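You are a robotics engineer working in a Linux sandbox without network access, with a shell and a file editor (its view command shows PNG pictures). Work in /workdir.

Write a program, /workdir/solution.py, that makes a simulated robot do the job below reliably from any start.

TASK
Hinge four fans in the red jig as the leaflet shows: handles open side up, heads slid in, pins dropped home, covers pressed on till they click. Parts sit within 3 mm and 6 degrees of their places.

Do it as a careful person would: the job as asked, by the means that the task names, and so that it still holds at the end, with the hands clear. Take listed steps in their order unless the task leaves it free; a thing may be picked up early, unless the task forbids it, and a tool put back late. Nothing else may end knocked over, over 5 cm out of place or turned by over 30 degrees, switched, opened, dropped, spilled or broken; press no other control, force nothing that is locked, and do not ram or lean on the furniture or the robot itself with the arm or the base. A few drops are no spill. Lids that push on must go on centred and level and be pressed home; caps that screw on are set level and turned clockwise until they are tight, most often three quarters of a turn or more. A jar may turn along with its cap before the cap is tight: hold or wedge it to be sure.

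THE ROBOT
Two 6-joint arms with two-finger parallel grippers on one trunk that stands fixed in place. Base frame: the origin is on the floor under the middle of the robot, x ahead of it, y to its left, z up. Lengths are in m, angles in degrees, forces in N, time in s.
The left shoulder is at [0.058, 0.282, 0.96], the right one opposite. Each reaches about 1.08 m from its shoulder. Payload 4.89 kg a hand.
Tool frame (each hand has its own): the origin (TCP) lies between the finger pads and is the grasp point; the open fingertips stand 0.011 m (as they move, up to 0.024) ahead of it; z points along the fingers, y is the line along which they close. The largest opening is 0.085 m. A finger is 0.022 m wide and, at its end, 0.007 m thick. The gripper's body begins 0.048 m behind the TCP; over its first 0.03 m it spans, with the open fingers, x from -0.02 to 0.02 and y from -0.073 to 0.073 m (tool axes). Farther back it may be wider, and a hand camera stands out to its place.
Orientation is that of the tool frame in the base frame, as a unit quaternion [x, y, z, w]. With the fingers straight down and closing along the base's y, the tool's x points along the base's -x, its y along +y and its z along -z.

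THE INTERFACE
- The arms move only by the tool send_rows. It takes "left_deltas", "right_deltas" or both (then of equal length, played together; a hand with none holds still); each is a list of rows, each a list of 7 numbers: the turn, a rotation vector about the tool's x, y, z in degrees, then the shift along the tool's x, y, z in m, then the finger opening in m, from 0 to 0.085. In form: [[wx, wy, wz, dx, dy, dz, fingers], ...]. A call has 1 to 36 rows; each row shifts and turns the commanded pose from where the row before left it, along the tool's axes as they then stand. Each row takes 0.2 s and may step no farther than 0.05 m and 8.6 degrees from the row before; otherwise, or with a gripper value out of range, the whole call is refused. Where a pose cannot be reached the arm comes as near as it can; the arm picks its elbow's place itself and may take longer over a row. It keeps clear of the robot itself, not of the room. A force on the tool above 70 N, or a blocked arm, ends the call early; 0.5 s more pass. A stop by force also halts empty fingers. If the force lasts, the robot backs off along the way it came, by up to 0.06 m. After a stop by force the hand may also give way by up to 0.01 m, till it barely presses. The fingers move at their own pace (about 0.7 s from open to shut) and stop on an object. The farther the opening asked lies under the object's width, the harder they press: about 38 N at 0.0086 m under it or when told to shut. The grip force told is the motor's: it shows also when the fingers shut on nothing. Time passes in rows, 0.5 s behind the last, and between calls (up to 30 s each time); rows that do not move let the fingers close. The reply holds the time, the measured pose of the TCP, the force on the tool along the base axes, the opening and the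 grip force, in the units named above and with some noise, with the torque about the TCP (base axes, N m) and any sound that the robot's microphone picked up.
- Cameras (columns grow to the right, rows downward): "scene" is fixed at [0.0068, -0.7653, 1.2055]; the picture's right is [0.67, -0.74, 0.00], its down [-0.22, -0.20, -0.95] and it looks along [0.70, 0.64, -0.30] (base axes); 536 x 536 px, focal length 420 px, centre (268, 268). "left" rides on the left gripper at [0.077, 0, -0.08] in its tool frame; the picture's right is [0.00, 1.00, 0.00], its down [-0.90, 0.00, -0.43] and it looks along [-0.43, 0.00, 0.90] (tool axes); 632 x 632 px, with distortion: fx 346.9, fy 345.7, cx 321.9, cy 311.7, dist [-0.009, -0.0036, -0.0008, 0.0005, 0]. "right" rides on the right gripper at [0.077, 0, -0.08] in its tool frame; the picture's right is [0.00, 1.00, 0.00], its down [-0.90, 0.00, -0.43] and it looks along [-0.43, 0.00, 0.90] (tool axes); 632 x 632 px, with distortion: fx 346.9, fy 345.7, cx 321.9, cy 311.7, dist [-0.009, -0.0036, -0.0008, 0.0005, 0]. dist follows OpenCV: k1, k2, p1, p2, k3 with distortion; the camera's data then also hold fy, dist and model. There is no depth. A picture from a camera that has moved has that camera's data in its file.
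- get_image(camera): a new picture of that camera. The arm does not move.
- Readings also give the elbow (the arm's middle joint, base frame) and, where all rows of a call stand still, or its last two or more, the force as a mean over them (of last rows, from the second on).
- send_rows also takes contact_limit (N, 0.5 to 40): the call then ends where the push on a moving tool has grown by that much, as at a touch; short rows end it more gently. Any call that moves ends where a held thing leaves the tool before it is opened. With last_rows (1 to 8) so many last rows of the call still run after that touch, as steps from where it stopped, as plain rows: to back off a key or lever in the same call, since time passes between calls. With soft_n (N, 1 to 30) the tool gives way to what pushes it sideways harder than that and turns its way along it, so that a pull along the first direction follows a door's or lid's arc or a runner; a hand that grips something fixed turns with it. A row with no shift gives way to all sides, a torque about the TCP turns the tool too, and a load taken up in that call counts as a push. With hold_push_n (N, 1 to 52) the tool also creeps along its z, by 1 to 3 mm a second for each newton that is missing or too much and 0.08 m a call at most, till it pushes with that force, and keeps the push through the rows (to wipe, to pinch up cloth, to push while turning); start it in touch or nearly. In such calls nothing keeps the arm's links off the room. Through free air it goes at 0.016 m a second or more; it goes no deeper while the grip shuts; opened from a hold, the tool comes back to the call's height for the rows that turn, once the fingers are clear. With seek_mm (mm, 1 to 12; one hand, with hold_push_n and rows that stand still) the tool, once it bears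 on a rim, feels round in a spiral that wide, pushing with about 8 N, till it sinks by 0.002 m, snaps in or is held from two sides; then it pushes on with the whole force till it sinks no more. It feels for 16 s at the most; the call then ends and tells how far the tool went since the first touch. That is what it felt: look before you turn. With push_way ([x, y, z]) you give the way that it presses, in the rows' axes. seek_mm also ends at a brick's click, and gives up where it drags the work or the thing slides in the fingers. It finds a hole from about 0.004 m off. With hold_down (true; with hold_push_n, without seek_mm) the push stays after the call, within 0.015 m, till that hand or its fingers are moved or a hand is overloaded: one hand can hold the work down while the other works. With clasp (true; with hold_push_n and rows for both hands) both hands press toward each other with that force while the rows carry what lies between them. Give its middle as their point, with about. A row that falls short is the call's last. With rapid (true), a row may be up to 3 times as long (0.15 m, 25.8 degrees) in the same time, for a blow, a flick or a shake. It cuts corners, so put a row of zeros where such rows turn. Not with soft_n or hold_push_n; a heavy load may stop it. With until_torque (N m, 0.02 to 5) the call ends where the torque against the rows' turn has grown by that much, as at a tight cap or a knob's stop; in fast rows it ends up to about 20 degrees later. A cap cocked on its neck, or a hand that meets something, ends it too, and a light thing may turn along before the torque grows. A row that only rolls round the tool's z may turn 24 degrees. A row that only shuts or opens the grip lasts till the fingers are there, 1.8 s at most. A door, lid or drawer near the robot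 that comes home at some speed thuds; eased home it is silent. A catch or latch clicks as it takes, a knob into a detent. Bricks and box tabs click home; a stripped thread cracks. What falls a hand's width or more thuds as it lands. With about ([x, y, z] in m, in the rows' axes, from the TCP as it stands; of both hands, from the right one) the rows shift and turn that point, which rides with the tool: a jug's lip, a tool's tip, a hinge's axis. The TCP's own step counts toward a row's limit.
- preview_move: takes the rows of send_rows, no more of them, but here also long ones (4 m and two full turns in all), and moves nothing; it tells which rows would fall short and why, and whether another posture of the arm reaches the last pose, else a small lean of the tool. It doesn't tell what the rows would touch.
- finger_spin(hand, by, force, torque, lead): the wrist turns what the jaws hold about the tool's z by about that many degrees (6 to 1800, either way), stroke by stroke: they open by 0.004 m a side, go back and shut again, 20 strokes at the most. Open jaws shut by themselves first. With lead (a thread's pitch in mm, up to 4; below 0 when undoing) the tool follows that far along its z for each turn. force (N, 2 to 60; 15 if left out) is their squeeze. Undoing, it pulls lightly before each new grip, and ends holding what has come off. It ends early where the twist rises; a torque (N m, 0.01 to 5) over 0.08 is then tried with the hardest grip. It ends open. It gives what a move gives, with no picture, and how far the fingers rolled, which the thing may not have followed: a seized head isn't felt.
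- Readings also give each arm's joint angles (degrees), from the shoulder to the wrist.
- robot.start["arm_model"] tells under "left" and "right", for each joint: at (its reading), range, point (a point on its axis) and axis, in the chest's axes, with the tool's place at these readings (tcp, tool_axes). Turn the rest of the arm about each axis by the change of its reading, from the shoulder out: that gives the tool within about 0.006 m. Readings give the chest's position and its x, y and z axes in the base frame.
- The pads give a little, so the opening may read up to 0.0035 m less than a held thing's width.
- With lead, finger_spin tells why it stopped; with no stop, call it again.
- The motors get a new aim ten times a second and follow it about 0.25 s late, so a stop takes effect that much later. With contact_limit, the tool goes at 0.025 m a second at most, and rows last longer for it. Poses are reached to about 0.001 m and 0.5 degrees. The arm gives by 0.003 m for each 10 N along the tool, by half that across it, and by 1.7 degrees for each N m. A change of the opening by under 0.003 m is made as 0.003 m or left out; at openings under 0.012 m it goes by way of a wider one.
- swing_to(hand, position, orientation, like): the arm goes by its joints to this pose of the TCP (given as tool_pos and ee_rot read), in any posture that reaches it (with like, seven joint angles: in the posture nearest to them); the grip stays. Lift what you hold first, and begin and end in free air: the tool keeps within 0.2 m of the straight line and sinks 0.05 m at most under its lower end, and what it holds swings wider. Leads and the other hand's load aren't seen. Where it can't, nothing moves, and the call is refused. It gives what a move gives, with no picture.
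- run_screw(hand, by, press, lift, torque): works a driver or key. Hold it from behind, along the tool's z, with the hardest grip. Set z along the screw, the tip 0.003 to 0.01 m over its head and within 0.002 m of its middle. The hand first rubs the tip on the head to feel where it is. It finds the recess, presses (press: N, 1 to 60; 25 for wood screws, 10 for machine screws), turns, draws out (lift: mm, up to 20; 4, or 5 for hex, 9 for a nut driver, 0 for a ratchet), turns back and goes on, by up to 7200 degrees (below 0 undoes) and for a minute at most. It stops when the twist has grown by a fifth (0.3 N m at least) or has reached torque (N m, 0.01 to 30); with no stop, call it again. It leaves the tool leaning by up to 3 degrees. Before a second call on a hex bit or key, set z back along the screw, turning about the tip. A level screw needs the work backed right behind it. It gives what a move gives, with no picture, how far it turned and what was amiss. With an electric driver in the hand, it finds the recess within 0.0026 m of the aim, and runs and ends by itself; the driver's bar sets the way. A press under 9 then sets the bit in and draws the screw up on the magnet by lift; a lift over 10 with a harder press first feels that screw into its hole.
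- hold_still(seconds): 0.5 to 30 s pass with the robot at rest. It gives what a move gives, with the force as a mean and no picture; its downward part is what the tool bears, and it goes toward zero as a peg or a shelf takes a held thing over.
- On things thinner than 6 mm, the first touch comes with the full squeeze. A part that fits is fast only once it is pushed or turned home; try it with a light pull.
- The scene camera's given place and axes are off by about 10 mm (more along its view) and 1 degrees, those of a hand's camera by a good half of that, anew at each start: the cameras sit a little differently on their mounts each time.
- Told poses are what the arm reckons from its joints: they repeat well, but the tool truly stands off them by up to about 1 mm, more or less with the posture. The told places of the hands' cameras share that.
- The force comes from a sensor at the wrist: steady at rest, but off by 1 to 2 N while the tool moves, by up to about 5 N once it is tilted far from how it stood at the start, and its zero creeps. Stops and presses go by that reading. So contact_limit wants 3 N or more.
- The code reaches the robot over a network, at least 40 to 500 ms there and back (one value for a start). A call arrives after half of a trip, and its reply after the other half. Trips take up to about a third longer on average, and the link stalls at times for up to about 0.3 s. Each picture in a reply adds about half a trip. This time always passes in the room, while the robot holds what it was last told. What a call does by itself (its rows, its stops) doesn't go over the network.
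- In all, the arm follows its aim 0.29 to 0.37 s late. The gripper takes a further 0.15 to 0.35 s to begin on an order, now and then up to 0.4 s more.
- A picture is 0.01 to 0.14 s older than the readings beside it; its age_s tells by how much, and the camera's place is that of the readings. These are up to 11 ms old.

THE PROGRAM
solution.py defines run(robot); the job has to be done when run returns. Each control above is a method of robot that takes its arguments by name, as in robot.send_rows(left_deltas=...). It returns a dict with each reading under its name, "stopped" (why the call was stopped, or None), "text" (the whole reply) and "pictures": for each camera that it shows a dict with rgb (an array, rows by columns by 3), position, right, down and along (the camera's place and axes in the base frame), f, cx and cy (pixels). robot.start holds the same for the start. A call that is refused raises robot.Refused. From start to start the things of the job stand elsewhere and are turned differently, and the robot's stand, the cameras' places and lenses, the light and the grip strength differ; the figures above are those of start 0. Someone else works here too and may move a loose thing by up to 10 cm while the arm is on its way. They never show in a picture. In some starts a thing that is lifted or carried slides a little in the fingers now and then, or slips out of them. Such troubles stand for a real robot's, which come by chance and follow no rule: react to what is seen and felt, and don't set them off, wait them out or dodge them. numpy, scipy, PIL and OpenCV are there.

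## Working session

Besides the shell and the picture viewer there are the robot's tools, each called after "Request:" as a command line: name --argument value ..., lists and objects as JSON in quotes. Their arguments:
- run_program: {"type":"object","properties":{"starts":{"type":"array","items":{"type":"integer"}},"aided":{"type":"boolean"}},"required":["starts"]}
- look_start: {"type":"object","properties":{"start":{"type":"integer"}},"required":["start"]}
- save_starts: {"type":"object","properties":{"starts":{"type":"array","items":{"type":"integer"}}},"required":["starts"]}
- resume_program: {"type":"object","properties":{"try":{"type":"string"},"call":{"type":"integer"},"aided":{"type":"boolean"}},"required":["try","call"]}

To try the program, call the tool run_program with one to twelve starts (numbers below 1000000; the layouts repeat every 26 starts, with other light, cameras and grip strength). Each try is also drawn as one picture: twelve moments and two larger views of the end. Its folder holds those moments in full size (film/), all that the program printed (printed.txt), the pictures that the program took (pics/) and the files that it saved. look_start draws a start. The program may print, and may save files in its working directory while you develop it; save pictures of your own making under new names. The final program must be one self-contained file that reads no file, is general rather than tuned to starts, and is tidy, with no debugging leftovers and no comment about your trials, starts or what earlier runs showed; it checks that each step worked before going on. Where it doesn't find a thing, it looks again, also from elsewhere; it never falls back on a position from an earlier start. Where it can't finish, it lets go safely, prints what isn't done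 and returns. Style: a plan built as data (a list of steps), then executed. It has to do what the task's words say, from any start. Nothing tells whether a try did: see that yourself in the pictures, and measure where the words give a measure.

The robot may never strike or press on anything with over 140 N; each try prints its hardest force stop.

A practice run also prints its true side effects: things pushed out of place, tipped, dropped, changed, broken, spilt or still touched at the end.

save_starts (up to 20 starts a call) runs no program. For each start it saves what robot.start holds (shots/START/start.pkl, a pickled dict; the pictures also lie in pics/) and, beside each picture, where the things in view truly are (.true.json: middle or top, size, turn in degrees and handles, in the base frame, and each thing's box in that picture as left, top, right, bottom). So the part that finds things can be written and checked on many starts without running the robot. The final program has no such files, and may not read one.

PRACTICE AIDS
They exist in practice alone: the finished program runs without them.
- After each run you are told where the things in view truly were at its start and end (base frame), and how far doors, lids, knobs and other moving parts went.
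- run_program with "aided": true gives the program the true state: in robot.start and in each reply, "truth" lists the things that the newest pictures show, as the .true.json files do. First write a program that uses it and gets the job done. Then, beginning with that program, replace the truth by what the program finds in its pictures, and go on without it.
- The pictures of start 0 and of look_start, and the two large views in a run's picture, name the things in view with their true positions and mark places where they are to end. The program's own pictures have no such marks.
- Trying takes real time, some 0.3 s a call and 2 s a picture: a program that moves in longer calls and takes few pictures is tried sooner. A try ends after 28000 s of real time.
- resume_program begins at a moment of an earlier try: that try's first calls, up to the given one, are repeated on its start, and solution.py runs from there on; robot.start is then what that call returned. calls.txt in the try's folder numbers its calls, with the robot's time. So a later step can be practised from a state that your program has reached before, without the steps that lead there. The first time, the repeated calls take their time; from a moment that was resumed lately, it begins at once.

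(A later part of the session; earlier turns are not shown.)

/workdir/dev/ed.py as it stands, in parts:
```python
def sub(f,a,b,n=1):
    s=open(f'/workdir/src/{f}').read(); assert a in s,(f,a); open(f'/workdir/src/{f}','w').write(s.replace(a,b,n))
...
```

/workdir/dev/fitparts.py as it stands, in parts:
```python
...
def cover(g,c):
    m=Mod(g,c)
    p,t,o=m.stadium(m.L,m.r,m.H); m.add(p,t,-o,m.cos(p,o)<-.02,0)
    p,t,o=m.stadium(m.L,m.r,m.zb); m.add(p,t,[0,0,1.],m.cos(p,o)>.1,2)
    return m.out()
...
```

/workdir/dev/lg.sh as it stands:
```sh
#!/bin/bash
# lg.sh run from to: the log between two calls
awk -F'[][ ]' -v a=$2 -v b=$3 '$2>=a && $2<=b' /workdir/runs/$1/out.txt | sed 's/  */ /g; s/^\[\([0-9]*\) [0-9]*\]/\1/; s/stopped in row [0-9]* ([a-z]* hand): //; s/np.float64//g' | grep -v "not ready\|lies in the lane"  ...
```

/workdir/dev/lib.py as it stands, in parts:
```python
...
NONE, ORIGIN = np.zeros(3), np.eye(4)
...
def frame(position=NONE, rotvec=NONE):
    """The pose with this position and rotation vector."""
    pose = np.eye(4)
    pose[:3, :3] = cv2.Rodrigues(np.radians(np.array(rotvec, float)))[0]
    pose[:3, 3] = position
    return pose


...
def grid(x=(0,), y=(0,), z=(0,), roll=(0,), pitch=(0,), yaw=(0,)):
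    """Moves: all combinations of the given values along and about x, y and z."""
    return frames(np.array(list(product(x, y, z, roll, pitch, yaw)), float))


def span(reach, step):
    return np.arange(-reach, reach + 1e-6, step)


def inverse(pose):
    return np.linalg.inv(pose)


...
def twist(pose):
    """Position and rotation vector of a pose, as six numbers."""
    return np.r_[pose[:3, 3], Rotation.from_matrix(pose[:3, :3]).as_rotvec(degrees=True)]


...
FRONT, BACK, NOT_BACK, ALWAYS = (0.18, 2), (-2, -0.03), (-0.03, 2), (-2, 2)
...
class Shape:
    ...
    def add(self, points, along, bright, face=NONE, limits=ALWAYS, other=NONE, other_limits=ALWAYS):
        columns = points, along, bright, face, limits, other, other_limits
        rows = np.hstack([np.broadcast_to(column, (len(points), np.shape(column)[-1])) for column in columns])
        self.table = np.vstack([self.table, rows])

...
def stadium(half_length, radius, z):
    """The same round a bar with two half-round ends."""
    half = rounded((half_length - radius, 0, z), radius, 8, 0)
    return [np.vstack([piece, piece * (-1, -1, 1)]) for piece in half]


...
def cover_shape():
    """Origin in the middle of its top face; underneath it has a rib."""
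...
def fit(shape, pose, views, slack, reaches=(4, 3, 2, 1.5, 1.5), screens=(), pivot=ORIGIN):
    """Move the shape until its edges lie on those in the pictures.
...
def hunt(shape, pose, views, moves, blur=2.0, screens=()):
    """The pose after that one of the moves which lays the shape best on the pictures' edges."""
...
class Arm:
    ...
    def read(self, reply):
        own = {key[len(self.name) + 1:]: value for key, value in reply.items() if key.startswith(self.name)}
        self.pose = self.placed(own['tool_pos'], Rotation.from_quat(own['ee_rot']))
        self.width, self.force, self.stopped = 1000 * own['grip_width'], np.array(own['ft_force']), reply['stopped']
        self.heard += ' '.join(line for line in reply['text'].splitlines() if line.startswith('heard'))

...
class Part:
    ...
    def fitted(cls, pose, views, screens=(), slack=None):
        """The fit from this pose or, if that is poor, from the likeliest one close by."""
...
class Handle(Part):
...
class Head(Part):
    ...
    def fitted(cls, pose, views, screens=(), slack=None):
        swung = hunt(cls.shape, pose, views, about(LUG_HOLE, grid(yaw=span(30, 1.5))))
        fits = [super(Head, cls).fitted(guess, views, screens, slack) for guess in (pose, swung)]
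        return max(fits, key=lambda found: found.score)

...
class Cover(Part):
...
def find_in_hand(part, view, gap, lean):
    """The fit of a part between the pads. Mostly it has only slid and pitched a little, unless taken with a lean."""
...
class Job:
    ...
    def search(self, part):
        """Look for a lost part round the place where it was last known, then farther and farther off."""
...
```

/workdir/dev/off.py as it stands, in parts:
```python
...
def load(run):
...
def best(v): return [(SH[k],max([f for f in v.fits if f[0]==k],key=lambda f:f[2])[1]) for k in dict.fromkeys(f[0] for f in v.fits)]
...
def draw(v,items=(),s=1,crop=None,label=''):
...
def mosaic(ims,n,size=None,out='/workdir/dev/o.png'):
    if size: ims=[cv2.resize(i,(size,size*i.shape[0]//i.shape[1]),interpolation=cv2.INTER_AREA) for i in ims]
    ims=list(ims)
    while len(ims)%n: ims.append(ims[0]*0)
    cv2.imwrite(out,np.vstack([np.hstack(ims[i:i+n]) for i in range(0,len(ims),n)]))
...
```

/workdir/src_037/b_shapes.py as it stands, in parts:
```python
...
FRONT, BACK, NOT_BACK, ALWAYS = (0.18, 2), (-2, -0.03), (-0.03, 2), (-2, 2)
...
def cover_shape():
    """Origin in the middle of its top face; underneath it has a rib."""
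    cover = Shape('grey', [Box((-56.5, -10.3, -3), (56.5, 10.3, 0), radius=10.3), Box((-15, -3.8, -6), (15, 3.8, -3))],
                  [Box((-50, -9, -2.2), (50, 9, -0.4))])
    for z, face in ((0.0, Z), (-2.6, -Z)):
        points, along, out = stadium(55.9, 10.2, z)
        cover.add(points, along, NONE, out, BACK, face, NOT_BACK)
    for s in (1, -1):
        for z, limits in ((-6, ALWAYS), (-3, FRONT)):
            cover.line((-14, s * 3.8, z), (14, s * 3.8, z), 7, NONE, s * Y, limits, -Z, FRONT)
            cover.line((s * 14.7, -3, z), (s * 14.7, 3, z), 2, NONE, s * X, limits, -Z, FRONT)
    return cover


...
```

```bash
cd /workdir; cat src/d_arm.py; W=200 N=30 dev/lg.sh 038_start69 640 700
```

```text
# ---------------------------------------------------------------------------- the arms

UPPER_ARM, FOREARM, SIDEWAYS, WRIST, HAND = 425.0, 392.0, 134.0, 100.0, 242.0
LINK_RADII = np.repeat([68.0, 52.0, 46.0], [10, 4, 4])      # at the points from the elbow to the wrist
FULL_STRETCH = 809.0      # shoulder to wrist, short of a straight elbow
OPEN, PAD = 85.0, 11.0    # the widest opening, and half the width of a finger
BENCH = 760.0             # about the height of the bench; the jig then tells it exactly
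ROOM = 12.0               # kept free round the arm and its load on the way
UNSEEN = Box((BENCH_EDGE, -2000, 0), (1500, 2000, 70))      # holds the parts, wherever they may lie

Posture = namedtuple('Posture', 'spare stretch links')


def hand_balls(gap):
    """Balls (x, y, z, radius) that fill the gripper, its camera and its flange, in the tool frame."""
    inner, tip = gap / 2, fingertip(gap)
    finger = [(x, inner + out, tip - 1, 1) for x in (-10, 10) for out in (1, 6)]
    finger += [(x, inner + 3.5, tip - 3.5, 3.5) for x in (-7.5, -2.5, 2.5, 7.5)]
    finger += [(x, inner + 6, tip - back, 6) for x in (-6, 6) for back in (12, 22, 32)]
    finger += [(x, inner + out, tip - back, 9) for x in (-5, 5) for out, back in ((10, 42), (24, 51))]
    finger += [(x, inner + 7, tip - 45, 7) for x in (-13, 13)]
    finger += [(0, 0.5 * inner + 36, tip - 64, 14), (0, 55, -78, 17), (0, 20, -72, 22)]
    body = [(0, 0, z, 42) for z in range(-95, -245, -28)]
    body += [(x, 0, z, 21) for x, z in ((79, -90), (84, -100), (65, -107), (48, -113))] + [(-40, 0, -98, 26)]
    return np.array(finger + [(x, -y, z, r) for x, y, z, r in finger] + body, float)


def hand_boxes(gap):
    """Boxes round the same."""
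    return finger_boxes(gap) + [Box((-42, -42, -245), (42, 42, -63), radius=42),
                                Box((30, -22, -134), (105, 22, -69)), Box((-66, -26, -124), (-30, 26, -72))]


class Arm:
    """One arm: where it can go, how it gets there, what it holds and what it last felt."""

    def __init__(self, robot, name):
        self.robot, self.name, self.side = robot, name, 1 if name == 'left' else -1
        self.origin = ORIGIN
        self.base = 1000 * np.add(robot.start['chest position'], robot.start['arm_model'][name]['point'][0])
        self.home = shift(*self.base + (420, 0, 170)) @ pointing()
        self.heard = ''
        self.read(robot.start)
        self.aim, self.gap = self.pose, min(self.width, OPEN)
        self.mount, self.mount_error = None, ORIGIN
        self.load, self.hold, self.taken_at = None, None, None
        self.reckon_from(shift(z=BENCH))

    def reckon_from(self, origin):
        """From now on give all poses in the frame of this one."""
        back = inverse(origin)
        self.origin, self.home, self.pose, self.aim = (back @ p for p in (self.origin, self.home, self.pose, self.aim))
        self.base = apply(back, self.base)

    def placed(self, position, rotation):
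        return self.origin @ frame(1000 * np.array(position), rotation.as_rotvec(degrees=True))

    def read(self, reply):
        own = {key[len(self.name) + 1:]: value for key, value in reply.items() if key.startswith(self.name)}
        self.pose = self.placed(own['tool_pos'], Rotation.from_quat(own['ee_rot']))
        self.width, self.force, self.stopped = 1000 * own['grip_width'], np.array(own['ft_force']), reply['stopped']
        self.heard += ' '.join(line for line in reply['text'].splitlines() if line.startswith('heard'))

    def posture(self, poses):
        """For a stack of tool poses: the reach to spare (below zero: none), the stretch, points along the links."""
        z = poses[:, :3, 2]
        centre = poses[:, :3, 3] - HAND * z - self.base
        radius = np.sqrt(np.maximum(centre[:, 0] ** 2 + centre[:, 1] ** 2 - SIDEWAYS ** 2, 1.0))
        azimuth = np.arctan2(centre[:, 1], centre[:, 0]) + self.side * np.arctan2(SIDEWAYS, radius)
        left = np.stack([-np.sin(azimuth), np.cos(azimuth), 0 * azimuth], 1)
        link = unit(np.cross(z, left))
        inner = centre - WRIST * link
        outer = inner + self.side * SIDEWAYS * left
        stretch = np.linalg.norm(outer, axis=1)
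        share = np.minimum((stretch ** 2 + UPPER_ARM ** 2 - FOREARM ** 2) / (2 * stretch), UPPER_ARM)[:, None]
        elbow = unit(outer) * share + np.cross(unit(outer), left) * np.sqrt(UPPER_ARM ** 2 - share ** 2)
        roll = np.degrees(np.arccos(np.clip(-(poses[:, :3, 0] * link).sum(1), -1, 1)))
        bend = np.degrees(np.arccos(np.minimum(np.abs((z * left).sum(1)), 1)))
        spare = np.min([FULL_STRETCH - stretch, stretch - 250, 5 * (171 - roll), 5 * (bend - 22)], 0)
        links = ((elbow, outer, 9), (outer + self.side * 15 * left, inner, 5), (inner, centre, 4))
        points = np.stack([a + k * (b - a) for a, b, count in links for k in np.linspace(0, 1, count)], 1)
        return Posture(spare, stretch, self.base + points)

    def clearance(self, poses, balls, obstacles):
        """For each pose, the least distance of the links and of the hand's balls from the obstacles."""
        links = self.posture(poses).links
        sizes = np.r_[balls[:, 3], LINK_RADII]
        return room_round(np.concatenate([apply(poses, balls[:, :3]), links], 1), sizes, obstacles)

    def boxes(self):
        """The hand and the links as they now stand, for the other arm to keep clear of."""
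        points = self.posture(self.aim[None]).links[0]
        cubes = [Box(point - 0.85 * radius, point + 0.85 * radius) for point, radius in zip(points, LINK_RADII)]
        return cubes + [box.moved(self.aim) for box in hand_boxes(self.width)]

    def load_points(self):
        return apply(inverse(self.hold.pose), self.load.hull)

    def bulk(self):
        """The hand's balls together with its load."""
        if self.load is None:
            return np.vstack([hand_balls(self.gap), hand_balls(self.width)])
        return np.vstack([hand_balls(self.width), np.pad(self.load_points(), ((0, 0), (0, 1)))])

    def has_grip(self):
        """Whether the fingers are stopped by something short of the opening asked."""
        return self.width > self.gap + 2.5

    def between(self, a, b, step=40.0):
        """Poses on the straight way from a to b, with the hand rolling the way round that its joint allows."""
        ends = []
        for pose in (a, b):
            lean = unit(np.cross(-Z, pose[:3, 2])) * leaning(pose)
            out = pose[:3, 3] - HAND * pose[:3, 2] - self.base
            ahead = np.degrees(np.arctan2(out[1], out[0]) + self.side * SIDEWAYS / np.hypot(*out[:2]))
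            ends.append(np.r_[pose[:3, 3], lean, ahead + wrap(heading(frame(NONE, -lean) @ pose @ DOWN) - ahead)])
        change = ends[1] - ends[0]
        count = int(max(np.linalg.norm(change[:3]) / step, np.linalg.norm(change[3:]) / 7.5)) + 1
        states = [ends[0] + change * (k + 1) / count for k in range(count)]
        return [frame(state[:3], state[3:6]) @ pointing(state[6]) for state in states]

    def drawn_in(self, poses, least=0.0):
        """A pose or a stack of them moved towards the arm's base: by least, and on until within reach."""
        stack = np.array(poses).reshape(-1, 4, 4)
        inward = unit((self.base - stack[:, :3, 3]) * (1, 1, 0))
        stack[:, :3, 3] += least * inward
        for _ in range(5):
            stack[:, :3, 3] += np.maximum(self.posture(stack).stretch - FULL_STRETCH + 1, 0)[:, None] * inward
        return stack.reshape(np.shape(poses))

    def flight(self, marks, obstacles, ceiling):
        """A way through the marks that is raised just clear of what lies under it. None if there is none."""
        track = np.array(marks[:1] + [pose for a, b in zip(marks, marks[1:]) for pose in self.between(a, b, 20)])
        if self.load is None:
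            obstacles = obstacles + [UNSEEN]
        else:
            track[1:-1, 2, 3] += ROOM + 1 - apply(track[1:-1], self.load_points())[..., 2].min(1)
        balls, heights = self.bulk(), np.full(len(track), np.inf)
        for rise in range(0, ceiling, 4):
            low = np.isinf(heights)
            if low.any():
                poses = self.drawn_in(shift(z=rise) @ track[low])
                heights[low] = np.where(self.clearance(poses, balls, obstacles) > ROOM, poses[:, 2, 3], np.inf)
        if np.isinf(heights).any():
            return None
        rows = np.arange(len(track))
        track[:, 2, 3] = (heights - 12 * np.maximum(np.abs(rows - rows[:, None]) - 1, 0)).max(1)
        way = self.drawn_in(track)
        if self.posture(way).spare.min() < 0 or self.clearance(way, balls, obstacles).min() < ROOM - 3:
            return None
        if self.load is not None:
            fronts = apply(way, self.load_points())[..., 0].min(1)
            if fronts.min() < min(BENCH_EDGE + 15, fronts[0] - 5):
                return None
        return self.between(marks[0], way[0], 12) + list(way) + [way[-1]] + self.between(way[-1], marks[-1], 12)

    def route(self, goal, obstacles, detours=()):
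        """A way to the goal: by one of the detours, straight, or swung in towards the arm's base."""
        swings = [[self.drawn_in(end, inward) for end in (self.aim, goal)] for inward in (45, 100, 200)]
        tries = product((110, 320), [*detours, [], *swings]) if self.posture(goal[None]).spare[0] > 0 else ()
        ways = (self.flight([self.aim, *marks, goal], obstacles, ceiling) for ceiling, marks in tries)
        return next(filter(None, ways), None)

    def play(self, poses, rest=0, **options):
        """Send the tool through the poses; False if the move was stopped on the way."""
        rows, aims = [], [self.aim]
        for pose in list(poses) + [poses[-1] if poses else self.aim] * rest:
            for part in [pose] if sits(pose, aims[-1], 48, 8.4) else self.between(aims[-1], pose):
                step = twist(inverse(aims[-1]) @ part)
                rows.append([*map(float, step[3:]), *map(float, step[:3] / 1000), self.gap / 1000])
                aims.append(part)
        for first in range(0, len(rows), 36):
            self.read(self.robot.send_rows(**{self.name + '_deltas': rows[first:first + 36]}, **options))
            if self.stopped:
                self.aim = self.pose
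                return False
        # The rows are steps, so the aim kept here is drawn to where the tool has come to rest.
        lag = twist(inverse(aims[-1]) @ self.pose)
        share = 0.0 if not rest else 1.0 if np.linalg.norm(lag[:3]) > 1.5 else 0.4
        self.aim = aims[-1] @ frame(share * lag[:3], share * lag[3:])
        return True

    def slide(self, goal, step=20.0, rest=0, **options):
        return self.play(self.between(self.aim, goal, step), rest, **options)

    def set_fingers(self, gap):
        self.gap = float(np.clip(gap, 0, OPEN))
        return self.play([], rest=3)

    def travel(self, goal, obstacles, detours=()):
        """Go to the goal through free air."""
        way = self.route(goal, obstacles, detours)
        if way is None:
            raise Trouble(f'the {self.name} arm finds no free way')
        arrived = self.play(way, rest=2)
        if arrived and 1.5 < apart(self.pose, goal)[0] < 12:
            arrived = self.slide(goal, rest=2)
        if not arrived or apart(self.pose, goal)[0] > 4:
            raise Trouble(f'the {self.name} arm was held up: {self.stopped}')

    def look(self):
        view = View(self.robot.get_image(camera=self.name)['pictures'][self.name], self)
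        self.pose = view.tool
        return view

    def viewpoint(self, target, distance, yaw=0.0, tilt=0.0):
        """The tool pose within reach from which the camera best looks at the target."""
        turned = pointing(yaw, tilt)
        camera = turned @ self.mount
        return self.drawn_in(shift(*(target - distance * camera[:3, 2] - camera[:3, 3])) @ turned)


640 see cover v198 [-16.6 233.9 16. -5.5 7.2 -63.1] d [ 0.03 0.15 -0.05 -0. 0. 0.11] sc 1.0 29
643 left STOP touch at [-13.6 233.51 38.28] F [ 0.4 -0.8 0.6] w 30.5
646 load cover v199 d [32.61 0.02 -5.27 -1.41 7.91 -0.54] sc [0.5, 0.91] w 20.8
649 load cover v200 d [ 0.47 0.01 0.06 -0.02 0.16 0.11] sc [0.91, 0.96] w 20.8
649 see handle v200 [ -1.1 -45.2 14.9 -0.1 0. -0.4] d [-0.47 -0.04 -0.15 -0.02 -0.02 0.12] sc 0.77 47
650 ease left 0.29 [-0.3 -0.29 -0.16] F [-0.3 -0.5 0.2]
651 ease left -0.4 [-0.43 -0.72 -0.43] F [-0.2 -0.2 0.3]
652 ease left 1.21 [-0.08 -0.38 1.17] F [-0.1 -0.1 3. ]
656 see handle v201 [ -1.1 -45.2 14.9 -0.1 0. -0.4] d [ 0. 0. -0. -0. -0. 0.] sc 0.45 17
656 see cover v201 [ -1.6 -44.6 56.1 -0.3 1.4 -0.3] d [-0.46 0.48 -1.12 -0.2 1.41 0.02] sc 0.97 29
656 STEP press_home cover -45.0
658 left STOP touch at [ -0.23 -45.72 83.47] F [-0.7 -0.4 2.5] w 0.0
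660 press 30 N: height over seat 0.19
662 left STOP touch at [ -0.83 -45.32 83.47] F [ 0.2 -0.7 0.7] w 0.0
664 press 5 N: height over seat 1.62
666 left STOP touch at [ -0.53 -45.42 83.37] F [ 0.4 -0.5 0.8] w 0.0
668 press 50 N: height over seat -0.01
668 LOSE cover -45.0 [ -1.6 -44.6 56.1 -0.3 1.4 -0.3] does not go home (0.97, 29)
668 TROUBLE the cover does not go home
668 STEP mount cover -45.0
668 SEARCH cover [ -1.6 -44.6 56.1 -0.3 1.4 -0.3] from v 202
681 FOUND cover v202-206 [ -2. -45. 15.] [-29.1 -45.2 57.2 -4.6 0.1 0.2]
681 STEP press_home cover -45.0
683 right STOP touch at [-29.33 -45.05 81.37] F [-0.3 0.1 0.6] w 0.0
684 right heard: snap at [ 2.87 -44.83 81.58] F [1.4 1.4 5.1] w 0.0
685 press 5 N: height over seat 0.16
687 right STOP touch at [ -1.63 -44.93 81.68] F [-0.7 -0.3 1.8] w 0.0
689 press 30 N: height over seat -0.33
691 right STOP touch at [-28.93 -45.45 81.57] F [-0.2 -0.4 1.3] w 0.0
693 press 5 N: height over seat 0.06
```

```bash
cd /workdir; cat > dev/snd.py <<'E'
import re,glob,collections
C=collections.Counter()
for f in sorted(glob.glob('runs/0[23]*/out.txt')):
    step='';L=open(f).read().splitlines()
    for i,l in enumerate(L):
        if 'STEP' in l: step=' '.join(l.split()[3:5])
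        m=re.search(r'heard: (.*?) at \[',l)
        if m:
            nxt=next((re.search(r'press (\d+) N',x)[1] for x in L[i:i+2] if 'press ' in x and ' N:' in x),'')
            C[(m[1],step,nxt)]+=1
for k,v in sorted(C.items()): print(v,k)
E
python3 dev/snd.py; grep -h "press 30 N" runs/03[5-7]*/out.txt | awk '{print $NF}' | sort -n | awk '{a[NR]=$1} END{print a[1],a[int(NR*.1)],a[int(NR/2)],a[int(NR*.9)],a[NR],NR}'; grep -h "load .* d \[" runs/03[5-8]*/out.txt | sed 's/\[ */[/g' | awk '{split($0,a,"d \\["); split(a[2],b," "); if (b[1]>8||b[1]<-8) print}' | cut -c1-150
```

```text
299 ('snap', 'press_home cover', '30')
1 ('snap', 'press_home cover', '5')
2 ('snap', 'press_home cover', '50')
2 ('thud', 'mount handle', '')
-1.89 -1.41 -0.69 -0.16 0.61 127
[79 208]   load handle v31 d [25.14   0.03 -12.75   0.03   0.13   0.01] sc [0.29, 0.9] w 20.7
[66 165]   load handle v27 d [-24.88  -0.14 -12.62  -0.25   0.93  -0.26] sc [0.43, 1.0] w 20.6
[646 1750]   load cover v199 d [32.61  0.02 -5.27 -1.41  7.91 -0.54] sc [0.5, 0.91] w 20.8
```

```bash
cd /workdir/dev; cat > t.py <<'E'
from off import *
V=load('038_start69')
ims=[]
for n in (198,199,200,201):
    v=V[n]; ims.append(draw(v,best(v),1))
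mosaic(ims,2,560)
for n in (198,199,200,201): print(n,[(f[0],f[1][:3,3].round(1),round(f[2],2)) for f in V[n].fits])
E
python3 t.py
```

```text
198 [('cover', array([-16.6, 233.9,  16. ]), np.float64(1.0))]
199 [('cover', array([-16.1, 234. ,  47.9]), np.float64(0.42)), ('cover', array([-16.4, 234.7,  48.7]), np.float64(0.5)), ('cover', array([ -2.5, 205.7,  36.1]), np.float64(0.91))]
200 [('cover', array([ -1.1, -69. ,  77.1]), np.float64(0.91)), ('cover', array([ -4.3, -69.1,  77.4]), np.float64(0.96)), ('handle', array([ -1.1, -45.2,  14.9]), np.float64(0.77))]
201 [('handle', array([ -1.3, -45. ,  14.9]), np.float64(0.4)), ('handle', array([  0.7, -43.7,  14.9]), np.float64(0.45)), ('cover', array([ -1.6, -44.6,  56.1]), np.float64(0.97))]
```

View /workdir/dev/o.png

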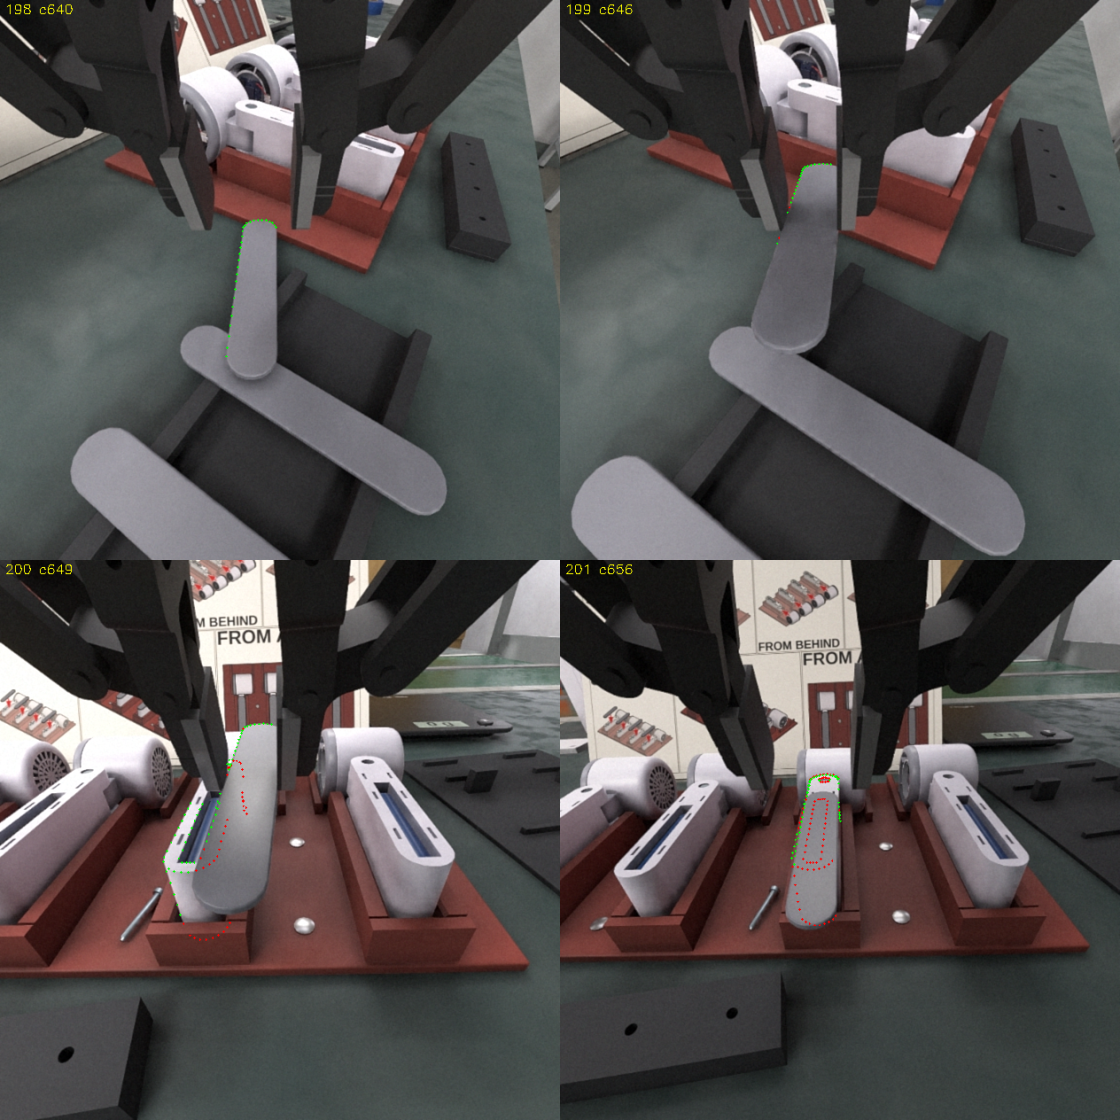

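```bash
cd /workdir/dev; cat > t.py <<'E'
from off import *
def ext(z2,half,rad):
    c=cover_shape()
    for z,face in ((z2,-Z),(0.0,Z)):
        p,a,o=stadium(half,rad,z); c.add(p,a,NONE,o,(0.1,2),face,BACK)
    return c
import itertools
runs=['037_start54','037_start55','037_start56','037_start57','036_start45','036_start46']
data=[]
for r in runs:
    V=load(r); log=open(glob.glob(f'/workdir/runs/{r}/out.txt')[0]).read()
    for v in V:
        fs=[f for f in v.fits if f[0]=='cover']
        if fs:
            kind='hand' if f'load cover v{v.n} ' in log else 'see'
            f=max(fs,key=lambda f:f[2])
            if f[2]>0.75: data.append((kind if kind=='hand' else ('seated' if f[1][2,3]>45 else 'stand'),v,f[1],f[2]))
for args in ((-2.6,55.9,10.2),(-2.0,55.9,10.2),(-3,56.3,10.3)):
  S=ext(*args)
  for k in ('stand','hand','seated'):
    out=[]
    for kind,v,p,sc in data:
        if kind==k:
            f=fit(S,p,[v],(3,1,3,1.5,4,2),(3,2,1.5,1.5)); out.append(np.r_[twist(inverse(p)@f.pose),f.score,f.count,sc])
    out=np.array(out); print(args,k,len(out),'\n  mean',out.mean(0),'\n  sd',out.std(0),'score pct',np.percentile(out[:,6],[0,10,50]))
E
python3 t.py
```

```text
(-2.6, 55.9, 10.2) stand 25 
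  mean [ 0.31  0.   -0.08 -0.02  0.18 -0.01  0.98 52.4   1.  ] 
  sd [0.54 0.01 0.44 0.05 0.25 0.02 0.02 1.1  0.01] score pct [0.94 0.95 1.  ]
(-2.6, 55.9, 10.2) hand 49 
  mean [-0.23  0.01  0.   -0.04 -0.14  0.    0.91 45.84  0.93] 
  sd [0.56 0.03 0.19 0.12 0.29 0.03 0.06 2.3  0.05] score pct [0.69 0.85 0.91]
(-2.6, 55.9, 10.2) seated 24 
  mean [-0.35 -0.01  0.66 -0.    0.37  0.02  0.92 51.83  0.91] 
  sd [0.29 0.02 0.44 0.09 0.47 0.04 0.05 2.32 0.05] score pct [0.83 0.87 0.91]
(-2.0, 55.9, 10.2) stand 25 
  mean [ 0.19  0.   -0.08 -0.02  0.07 -0.01  0.98 52.4   1.  ] 
  sd [0.53 0.01 0.44 0.05 0.25 0.02 0.02 1.1  0.01] score pct [0.94 0.96 1.  ]
(-2.0, 55.9, 10.2) hand 49 
  mean [-0.3   0.01 -0.   -0.03 -0.18  0.    0.9  45.86  0.93] 
  sd [0.51 0.03 0.19 0.12 0.26 0.03 0.06 2.25 0.05] score pct [0.71 0.83 0.91]
(-2.0, 55.9, 10.2) seated 24 
  mean [-0.49 -0.01  0.69  0.    0.27  0.03  0.91 51.79  0.91] 
  sd [0.32 0.02 0.42 0.09 0.48 0.05 0.04 2.33 0.05] score pct [0.83 0.87 0.9 ]
(-3, 56.3, 10.3) stand 25 
  mean [ 0.59  0.01 -0.11 -0.02  0.41 -0.    0.98 52.4   1.  ] 
  sd [0.48 0.01 0.43 0.05 0.35 0.02 0.03 1.06 0.01] score pct [0.87 0.94 1.  ]
(-3, 56.3, 10.3) hand 49 
  mean [-0.01  0.02 -0.   -0.05 -0.01  0.01  0.91 45.88  0.93] 
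  sd [0.56 0.03 0.19 0.11 0.31 0.03 0.06 2.2  0.05] score pct [0.69 0.85 0.91]
(-3, 56.3, 10.3) seated 24 
  mean [ 0.08 -0.01  0.6  -0.    0.7   0.02  0.92 51.92  0.91] 
  sd [0.26 0.01 0.42 0.09 0.41 0.04 0.05 2.34 0.05] score pct [0.83 0.86 0.92]
```

```bash
cd /workdir/dev; cat ed.py; cat searches.py refind.py; cat t_hand.py | head -40
```

```text
def sub(f,a,b,n=1):
    s=open(f'/workdir/src/{f}').read(); assert a in s,(f,a); open(f'/workdir/src/{f}','w').write(s.replace(a,b,n))
def cut(f,a,b,new):
    s=open(f'/workdir/src/{f}').read(); i=s.index(a); j=s.index(b,i) if b else len(s); open(f'/workdir/src/{f}','w').write(s[:i]+new+s[j:])
from off import *
def searches(pattern, kind=None):
    out=[]
    for r in sorted(glob.glob(f'/workdir/runs/{pattern}')):
        name=r.split('/')[-1]
        try: d=pickle.load(open(f'{r}/views.pkl','rb'))
        except FileNotFoundError: continue
        ss=[s for s in d['searches'] if 'last' in s and (kind is None or s['kind']==kind)]
        if not ss: continue
        V=load(name)
        for s in ss:
            K={k.name:k for k in KINDS}
            s.update(run=name,views=V[s['first']:s['last']],part=K[s['kind']](s['pose']),known=[K[n](p) for n,p,l in s['parts']],fixed=[Box(*b) for b in s['fixed']])
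            for p,(n,_,l) in zip(s['known'],s['parts']): p.lane=l
            out.append(s)
    return out
if __name__=='__main__':
    S=searches(sys.argv[1],sys.argv[2]); ims=[]; crop=int(sys.argv[3])
    for s in S:
        for i in map(int,sys.argv[6:] or [0]):
            if i<len(s['views']): ims.append(draw(s['views'][i],s=2,crop=(s['part'].centre*(1,1,0)+(0,0,10),crop),label=s['run'][4:]))
    mosaic(ims,int(sys.argv[4]),int(sys.argv[5])); print([(s['run'][4:],s['first'],len(s['views'])) for s in S])
from searches import *
import time
def eul(p): return np.r_[p[:3,3], Rotation.from_matrix(p[:3,:3]).as_euler('xyz', degrees=True)].round().astype(int)
S=searches(sys.argv[1],sys.argv[2]); n=0; ims=[]
for s in S:
    if (s['found'] is None) != (len(sys.argv)>3): continue
    t=time.time(); r=find_stray(s['part'],s['views'],s['target'],s['known'],s['fixed'],np.random.default_rng(0))
    old=s['found']; n+=1; k=s['part']
    same=(r is None and old is None) or (r is not None and old is not None and np.linalg.norm(apply(r,k.middle)-apply(old,k.middle))<1.5)
    if not same:
        print(s['run'][1:],s['first'],'old',old if old is None else eul(old)[:3],'new',r if r is None else eul(r),flush=True)
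        if r is not None: ims+=[draw(v,[(k.outline,r)],s=4,crop=(apply(r,k.middle),90 if k.name=='pin' else 200),label=s['run'][4:]) for v in s['views'][:3]]
print(n)
if ims: mosaic(ims,6,300)
from off import *
import re,os
from multiprocessing import Pool
def one(run):
    V=load(run); out=[]
    for l in open(f'/workdir/runs/{run}/out.txt'):
        m=re.search(r'load (\w+) v(\d+) d .* sc \[(.*), (.*)\]',l)
        if not m or m[1]=='pin': continue
        v=V[int(m[2])]; fs=[f for f in v.fits if f[0]==m[1]]; kind=[k for k in KINDS if k.name==m[1]][0]
        f0=max(fs[:2],key=lambda f:f[2])
        if f0[2]>0.9: out.append((m[1],None)); continue
        f=find_in_hand(kind(f0[1]),v,v.gap,0); d=twist(inverse(f0[1])@f.pose)
        out.append((m[1],f'{run} {m[1]} v{v.n} {f0[2]:.2f}->{f.score:.2f} {d}' if np.abs(d).max()>1.5 else ''))
    return out
with Pool(2) as p: R=[x for o in p.map(one,sorted(r for r in os.listdir('/workdir/runs') if r>='033')) for x in o]
for k in ('handle','head','cover'): print(k,sum(a==k for a,b in R),'low',sum(a==k and b is not None for a,b in R))
print('\n'.join(b for a,b in R if b))
```

```bash
cd /workdir/dev; python3 - <<'E'
from ed import *
sub('b_shapes.py',"""    for z, face in ((0.0, Z), (-2.6, -Z)):
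        points, along, out = stadium(55.9, 10.2, z)
        cover.add(points, along, NONE, out, BACK, face, NOT_BACK)
""","""    for z, face in ((0.0, Z), (-2.6, -Z)):
        points, along, out = stadium(55.9, 10.2, z)
        cover.add(points, along, NONE, out, BACK, face, NOT_BACK)
        cover.add(points, along, NONE, out, (0.1, 2), face, BACK)
""")
E
cd ..; ./build.sh; cd dev; (time python3 refind.py '03*' cover) 2>&1 | tail -20; python3 refind.py '03*' cover none | tail
```

```text
2131 solution.py
34_start34 165 old [-80 357  17] new None
36_start41 122 old [-1 45 58] new None
37_start62 88 old [ 0 45 58] new None
38_start69 262 old [  0 -45  57] new None
53

real	4m49.477s
user	4m37.661s
sys	0m14.693s
38_start69 281 old None new [  0  25  72 -14   0   0]
38_start69 281 old None new [  0  25  72 -14   0   0]
38_start69 286 old None new [ 1 25 71 -7  0  1]
38_start69 286 old None new [ 1 25 71 -7  0  1]
38_start69 291 old None new [  3  39  62 169  -6 -14]
38_start69 291 old None new [  3  39  62 169  -6 -14]
22
```

```bash
cd /workdir/dev; time python3 t_hand.py
```

```text
handle 424 low 90
head 395 low 276
cover 360 low 104
033_start31 cover v114 0.89->0.77 [ 2.47 -0.04  0.8   0.42 -0.14  0.36]
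033_start31 cover v115 0.72->0.70 [-1.96 -0.21  0.04 -0.03  0.76  0.23]
033_start33 cover v145 0.81->0.90 [-0.59  0.09 -1.7   0.   -2.26 -0.18]
033_start34 head v282 0.88->0.83 [-0.05  0.08  0.1   0.35 -1.66  0.04]
033_start34 cover v347 0.87->0.81 [-1.98  0.02  0.25 -0.29 -0.74  0.04]
034_start34 handle v54 0.18->0.99 [ 28.53   0.5  -10.95  -0.3   -1.18   0.99]
034_start34 cover v152 0.85->0.85 [-1.96  0.03  0.19  0.06 -1.14 -0.02]
035_start37 cover v90 0.82->0.95 [-4.09 -0.3   0.61  2.36 -2.53 -0.23]
035_start37 cover v94 0.87->0.90 [-3.4  -0.06  0.29  0.19 -1.7   0.05]
035_start42 handle v31 0.29->0.90 [25.46 -0.32  5.   -0.2  -9.69 -0.23]
036_start43 cover v107 0.82->0.89 [-2.18  0.06  0.48 -0.06 -1.16  0.05]
036_start45 cover v84 0.85->0.85 [-1.69  0.03  0.13 -0.15 -0.9  -0.05]
036_start45 cover v88 0.90->0.88 [-1.94 -0.05  0.23 -0.07 -0.76 -0.03]
036_start50 cover v135 0.83->0.80 [-1.61  0.12  0.77 -0.14 -0.28  0.05]
036_start51 handle v39 0.79->0.94 [-0.22  5.25  0.64  7.85  0.3  -0.15]
036_start51 handle v40 0.80->0.93 [-0.26  4.74  0.59  7.05  0.36 -0.15]
037_start54 cover v97 0.90->0.90 [-2.04 -0.01  0.18  0.1  -0.84 -0.01]
037_start55 cover v82 0.85->0.83 [-1.58  0.03  0.18 -0.07 -0.75  0.02]
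037_start55 cover v86 0.90->0.83 [-1.68  0.04  0.15 -0.13 -0.88  0.04]
037_start55 cover v89 0.90->0.81 [-1.69  0.02  0.15  0.09 -0.95  0.  ]
037_start57 cover v82 0.86->0.96 [ 2.09  0.33 -1.48 -0.63 -0.38 -0.02]
037_start58 cover v75 0.86->0.93 [-3.06 -0.08  0.4  -0.11 -1.96  0.11]
037_start59 handle v27 0.43->1.00 [-14.32  -0.86   2.44  -1.34 -10.34   0.49]
037_start63 cover v78 0.89->0.86 [-1.69  0.    0.46 -0.11 -0.71  0.06]
037_start63 cover v91 0.86->0.95 [-3.33  0.09  0.63 -0.2  -1.67  0.04]
038_start69 cover v199 0.50->0.69 [ 1.21 -0.18 -2.09 -0.99 -1.61 -2.21]
038_start70 cover v192 0.77->1.00 [-0.41 -0.18 -0.37  5.68 -0.35  0.09]
038_start71 cover v126 0.88->0.89 [ 1.89  0.02 -0.18 -0.13  1.32  0.01]
real	1m24.218s
user	2m23.147s
sys	0m11.780s
```

```bash
cd /workdir/dev; cat > t.py <<'E'
from off import *
import re,os
from multiprocessing import Pool
def one(run):
    V=load(run); out=[]; last=None; hp=None
    for l in open(f'/workdir/runs/{run}/out.txt'):
        m=re.search(r'load cover v(\d+) d',l)
        if m: last=V[int(m[1])]
        m=re.search(r'see cover v(\d+) \[([^\]]*)\] d \[([^\]]*)\]',l)
        if m and last is not None and int(m[1])==last.n+1 and float(m[2].split()[2])>45:
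            v=V[int(m[1])]; d=np.array(m[3].split(),float)
            fs=[f for f in last.fits if f[0]=='cover']; old=max(fs,key=lambda f:f[2])
            new=find_in_hand(Cover(old[1]),last,last.gap,0); dx=twist(inverse(old[1])@new.pose)
            p=np.array(m[2].split(),float); P=frame(p[:3],p[3:]); seat=P@inverse(frame(d[:3],d[3:]))
            f=Cover.fitted(seat,[v],(),Cover.seated_slack); e=twist(inverse(seat)@f.pose)
            out.append([dx[0],dx[4],e[0],d[0],f.score,new.score,old[2],len(fs)])
    return out
with Pool(2) as p: R=np.array([x for o in p.map(one,sorted(r for r in os.listdir('/workdir/runs') if r>='035')) for x in o])
print(len(R)); print('mean',R.mean(0)); print('sd',R.std(0)); print(np.corrcoef(R[:,[0,2,3]].T))
print(R[np.abs(R[:,0])>1.2]); print('post err old', R[:,2].std(),'post err if new', (R[:,2]-R[:,0]).std(), (R[:,2]-R[:,0]).mean())
print(np.percentile(R[:,4],[0,2,10,50]))
E
python3 t.py
```

```text
148
mean [-0.56 -0.21 -0.36 -0.03  0.9   0.91  0.93  2.14]
sd [1.07 0.54 0.71 0.72 0.06 0.06 0.05 0.34]
[[1.   0.12 0.15]
 [0.12 1.   0.24]
 [0.15 0.24 1.  ]]
[[-1.4  -0.08 -0.19 -0.37  0.9   0.92  1.    2.  ]
 [-1.4  -0.48 -0.53 -0.55  0.9   0.82  0.87  2.  ]
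 [-5.49 -2.66 -2.14 -0.89  0.89  0.88  0.97  2.  ]
 [ 1.27  0.74  0.07  0.15  0.9   0.83  0.85  3.  ]
 [-2.91 -0.42 -3.6  -1.34  0.92  0.8   0.91  2.  ]
 [-2.17 -0.92 -3.34 -1.37  0.92  0.88  0.94  2.  ]
 [-1.35 -0.36 -0.95 -0.45  0.88  0.91  0.92  2.  ]
 [-1.33 -1.1  -0.51 -0.48  0.92  0.74  0.77  3.  ]
 [-1.53 -0.55 -0.05  0.16  0.87  0.92  0.95  2.  ]
 [-1.4  -0.55 -0.69 -0.22  0.79  0.86  0.88  2.  ]
 [-1.35 -0.82 -0.76 -0.43  0.87  0.89  0.88  2.  ]
 [-2.18 -1.16  0.1   0.08  0.98  0.89  0.82  2.  ]
 [-1.69 -0.9  -0.02 -0.17  0.88  0.85  0.85  2.  ]
 [-1.94 -0.76  0.09  0.15  0.87  0.88  0.9   2.  ]
 [-1.63 -0.69 -0.23  0.13  1.    0.91  0.97  2.  ]
 [-2.46 -1.1   0.03 -0.02  0.85  0.77  0.97  2.  ]
 [-1.34 -0.48  0.27  0.29  0.85  0.87  0.94  2.  ]
 [ 1.23  1.   -0.19 -0.15  0.88  0.93  0.97  2.  ]
 [-1.78 -0.87 -0.32 -0.34  0.84  0.93  0.97  2.  ]
 [-1.41 -0.63 -0.31  0.03  0.87  0.9   0.91  2.  ]
 [-1.23 -0.68 -0.38  0.04  0.83  0.88  0.94  2.  ]
 [-1.61 -0.28 -0.03  0.11  0.83  0.8   0.83  2.  ]
 [-1.74 -0.34 -0.08 -0.34  0.9   0.84  0.92  2.  ]
 [ 1.44  0.64 -0.33 -0.37  0.94  0.89  0.93  3.  ]
 [-2.04 -0.84  0.14  0.17  0.92  0.9   0.9   3.  ]
 [-1.43 -0.36 -0.26 -0.34  0.85  0.83  0.9   2.  ]
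 [-2.54 -0.69 -0.42 -0.33  0.85  0.73  0.87  3.  ]
 [-1.68 -0.88  0.26  0.3   0.83  0.83  0.9   2.  ]
 [-1.52 -0.76 -0.22  0.13  0.84  0.87  0.97  2.  ]
 [-3.06 -1.96  0.15  0.3   0.98  0.93  0.86  3.  ]
 [-1.72 -0.82  0.06 -0.18  0.88  0.88  0.92  2.  ]
 [ 2.12  0.74 -1.07 -0.55  0.85  0.92  1.    2.  ]
 [ 1.25  0.56 -0.9  -0.54  1.    0.93  0.94  2.  ]
 [-1.52 -0.72 -1.15 -0.52  0.75  0.74  0.91  2.  ]
 [-1.26 -0.6  -0.09 -0.33  0.9   0.93  0.97  2.  ]
 [-3.33 -1.67 -2.43 -1.15  0.83  0.95  0.86  3.  ]
 [ 2.81  1.07  0.46  0.49  1.    0.93  0.97  3.  ]
 [ 1.52  0.82 -0.3   0.19  0.98  0.88  0.94  2.  ]
 [-1.37 -0.67 -0.22 -0.    0.9   0.9   0.92  2.  ]
 [-2.21 -0.46  0.45  0.35  0.87  0.81  0.95  2.  ]
 [ 2.24  1.44 -0.12 -0.19  0.88  0.78  0.87  3.  ]
 [-1.37 -0.36 -0.35 -0.41  0.9   0.91  0.95  2.  ]
 [-1.35 -0.58 -0.37  0.01  0.92  0.93  0.94  2.  ]
 [-1.94 -0.67  0.32  0.23  0.96  0.81  0.92  2.  ]
 [ 1.46  0.41 -4.91 -0.46  0.78  0.74  0.96  2.  ]]
post err old 0.7105916974915895 post err if new 1.2120906121463306 0.20301393291906278
[0.74 0.77 0.83 0.9 ]
```

```bash
cd /workdir; cp src_037/b_shapes.py src/; ./build.sh; cd dev; cat > t.py <<'E'
from off import *
V=load('038_start69'); v=V[199]; p=v.fits[0][1]
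for sl in ((3,2,4,5,5,1),(3,2,4,5,5,4),(3,3,4,10,8,4)):
    f=fit(Cover.shape,p,[v],sl,(6,5,3,2,1.5,1.5)); print(sl,twist(inverse(p)@f.pose),f.score,f.count)
h=hunt(Cover.shape,p,[v],grid(span(4,2),span(2,1),span(4,1),span(8,2),span(9,3),span(4,1)))
f=fit(Cover.shape,h,[v],(3,2,4,5,5,2)); print(twist(inverse(p)@f.pose),f.score,f.count)
ims=[draw(v,[(Cover.shape,q)],3,crop=(p[:3,3],300)) for q in (p,f.pose)]
mosaic(ims,2,600)
for r,n in (('034_start34',54),('035_start42',31),('037_start59',27)):
    v=load(r)[n]; fs=[f for f in v.fits if f[0]=='handle']; f=find_in_hand(Handle(fs[0][1]),v,v.gap,0); print(r,f.score,f.count)
E
python3 t.py
```

```text
2130 solution.py
(3, 2, 4, 5, 5, 1) [ 0.34 -1.86  1.55  0.75  1.65 -1.27] 0.9583333333333334 24
(3, 2, 4, 5, 5, 4) [-0.32 -0.78 -0.99  1.55 -1.28 -2.55] 0.96 25
(3, 3, 4, 10, 8, 4) [-0.63 -0.79 -1.19  2.93 -1.54 -2.64] 1.0 24Traceback (most recent call last):
  File "/workdir/dev/t.py", line 5, in <module>
    h=hunt(Cover.shape,p,[v],grid(span(4,2),span(2,1),span(4,1),span(8,2),span(9,3),span(4,1)))
  File "/workdir/dev/lib.py", line 588, in hunt
    slope = sum(sample(cv2.Sobel(soft, -1, 1 - k, k, scale=blur / 8), pixels) * normals[few, k] for k in (0, 1))
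  File "/workdir/dev/lib.py", line 588, in <genexpr>
    slope = sum(sample(cv2.Sobel(soft, -1, 1 - k, k, scale=blur / 8), pixels) * normals[few, k] for k in (0, 1))
                ~~~~~~^^^^^^^^^^^^^^^^^^^^^^^^^^^^^^^^^^^^^^^^^^^^^^^^^^^^^^^
  File "/workdir/dev/lib.py", line 446, in sample
    return cv2.remap(picture, pixels[..., 0], pixels[..., 1], cv2.INTER_LINEAR)
           ~~~~~~~~~^^^^^^^^^^^^^^^^^^^^^^^^^^^^^^^^^^^^^^^^^^^^^^^^^^^^^^^^^^^
cv2.error: OpenCV(4.12.0) /io/opencv/modules/imgproc/src/imgwarp.cpp:1713: error: (-215:Assertion failed) dst.cols < SHRT_MAX && dst.rows < SHRT_MAX && src.cols < SHRT_MAX && src.rows < SHRT_MAX in function 'remap'
```

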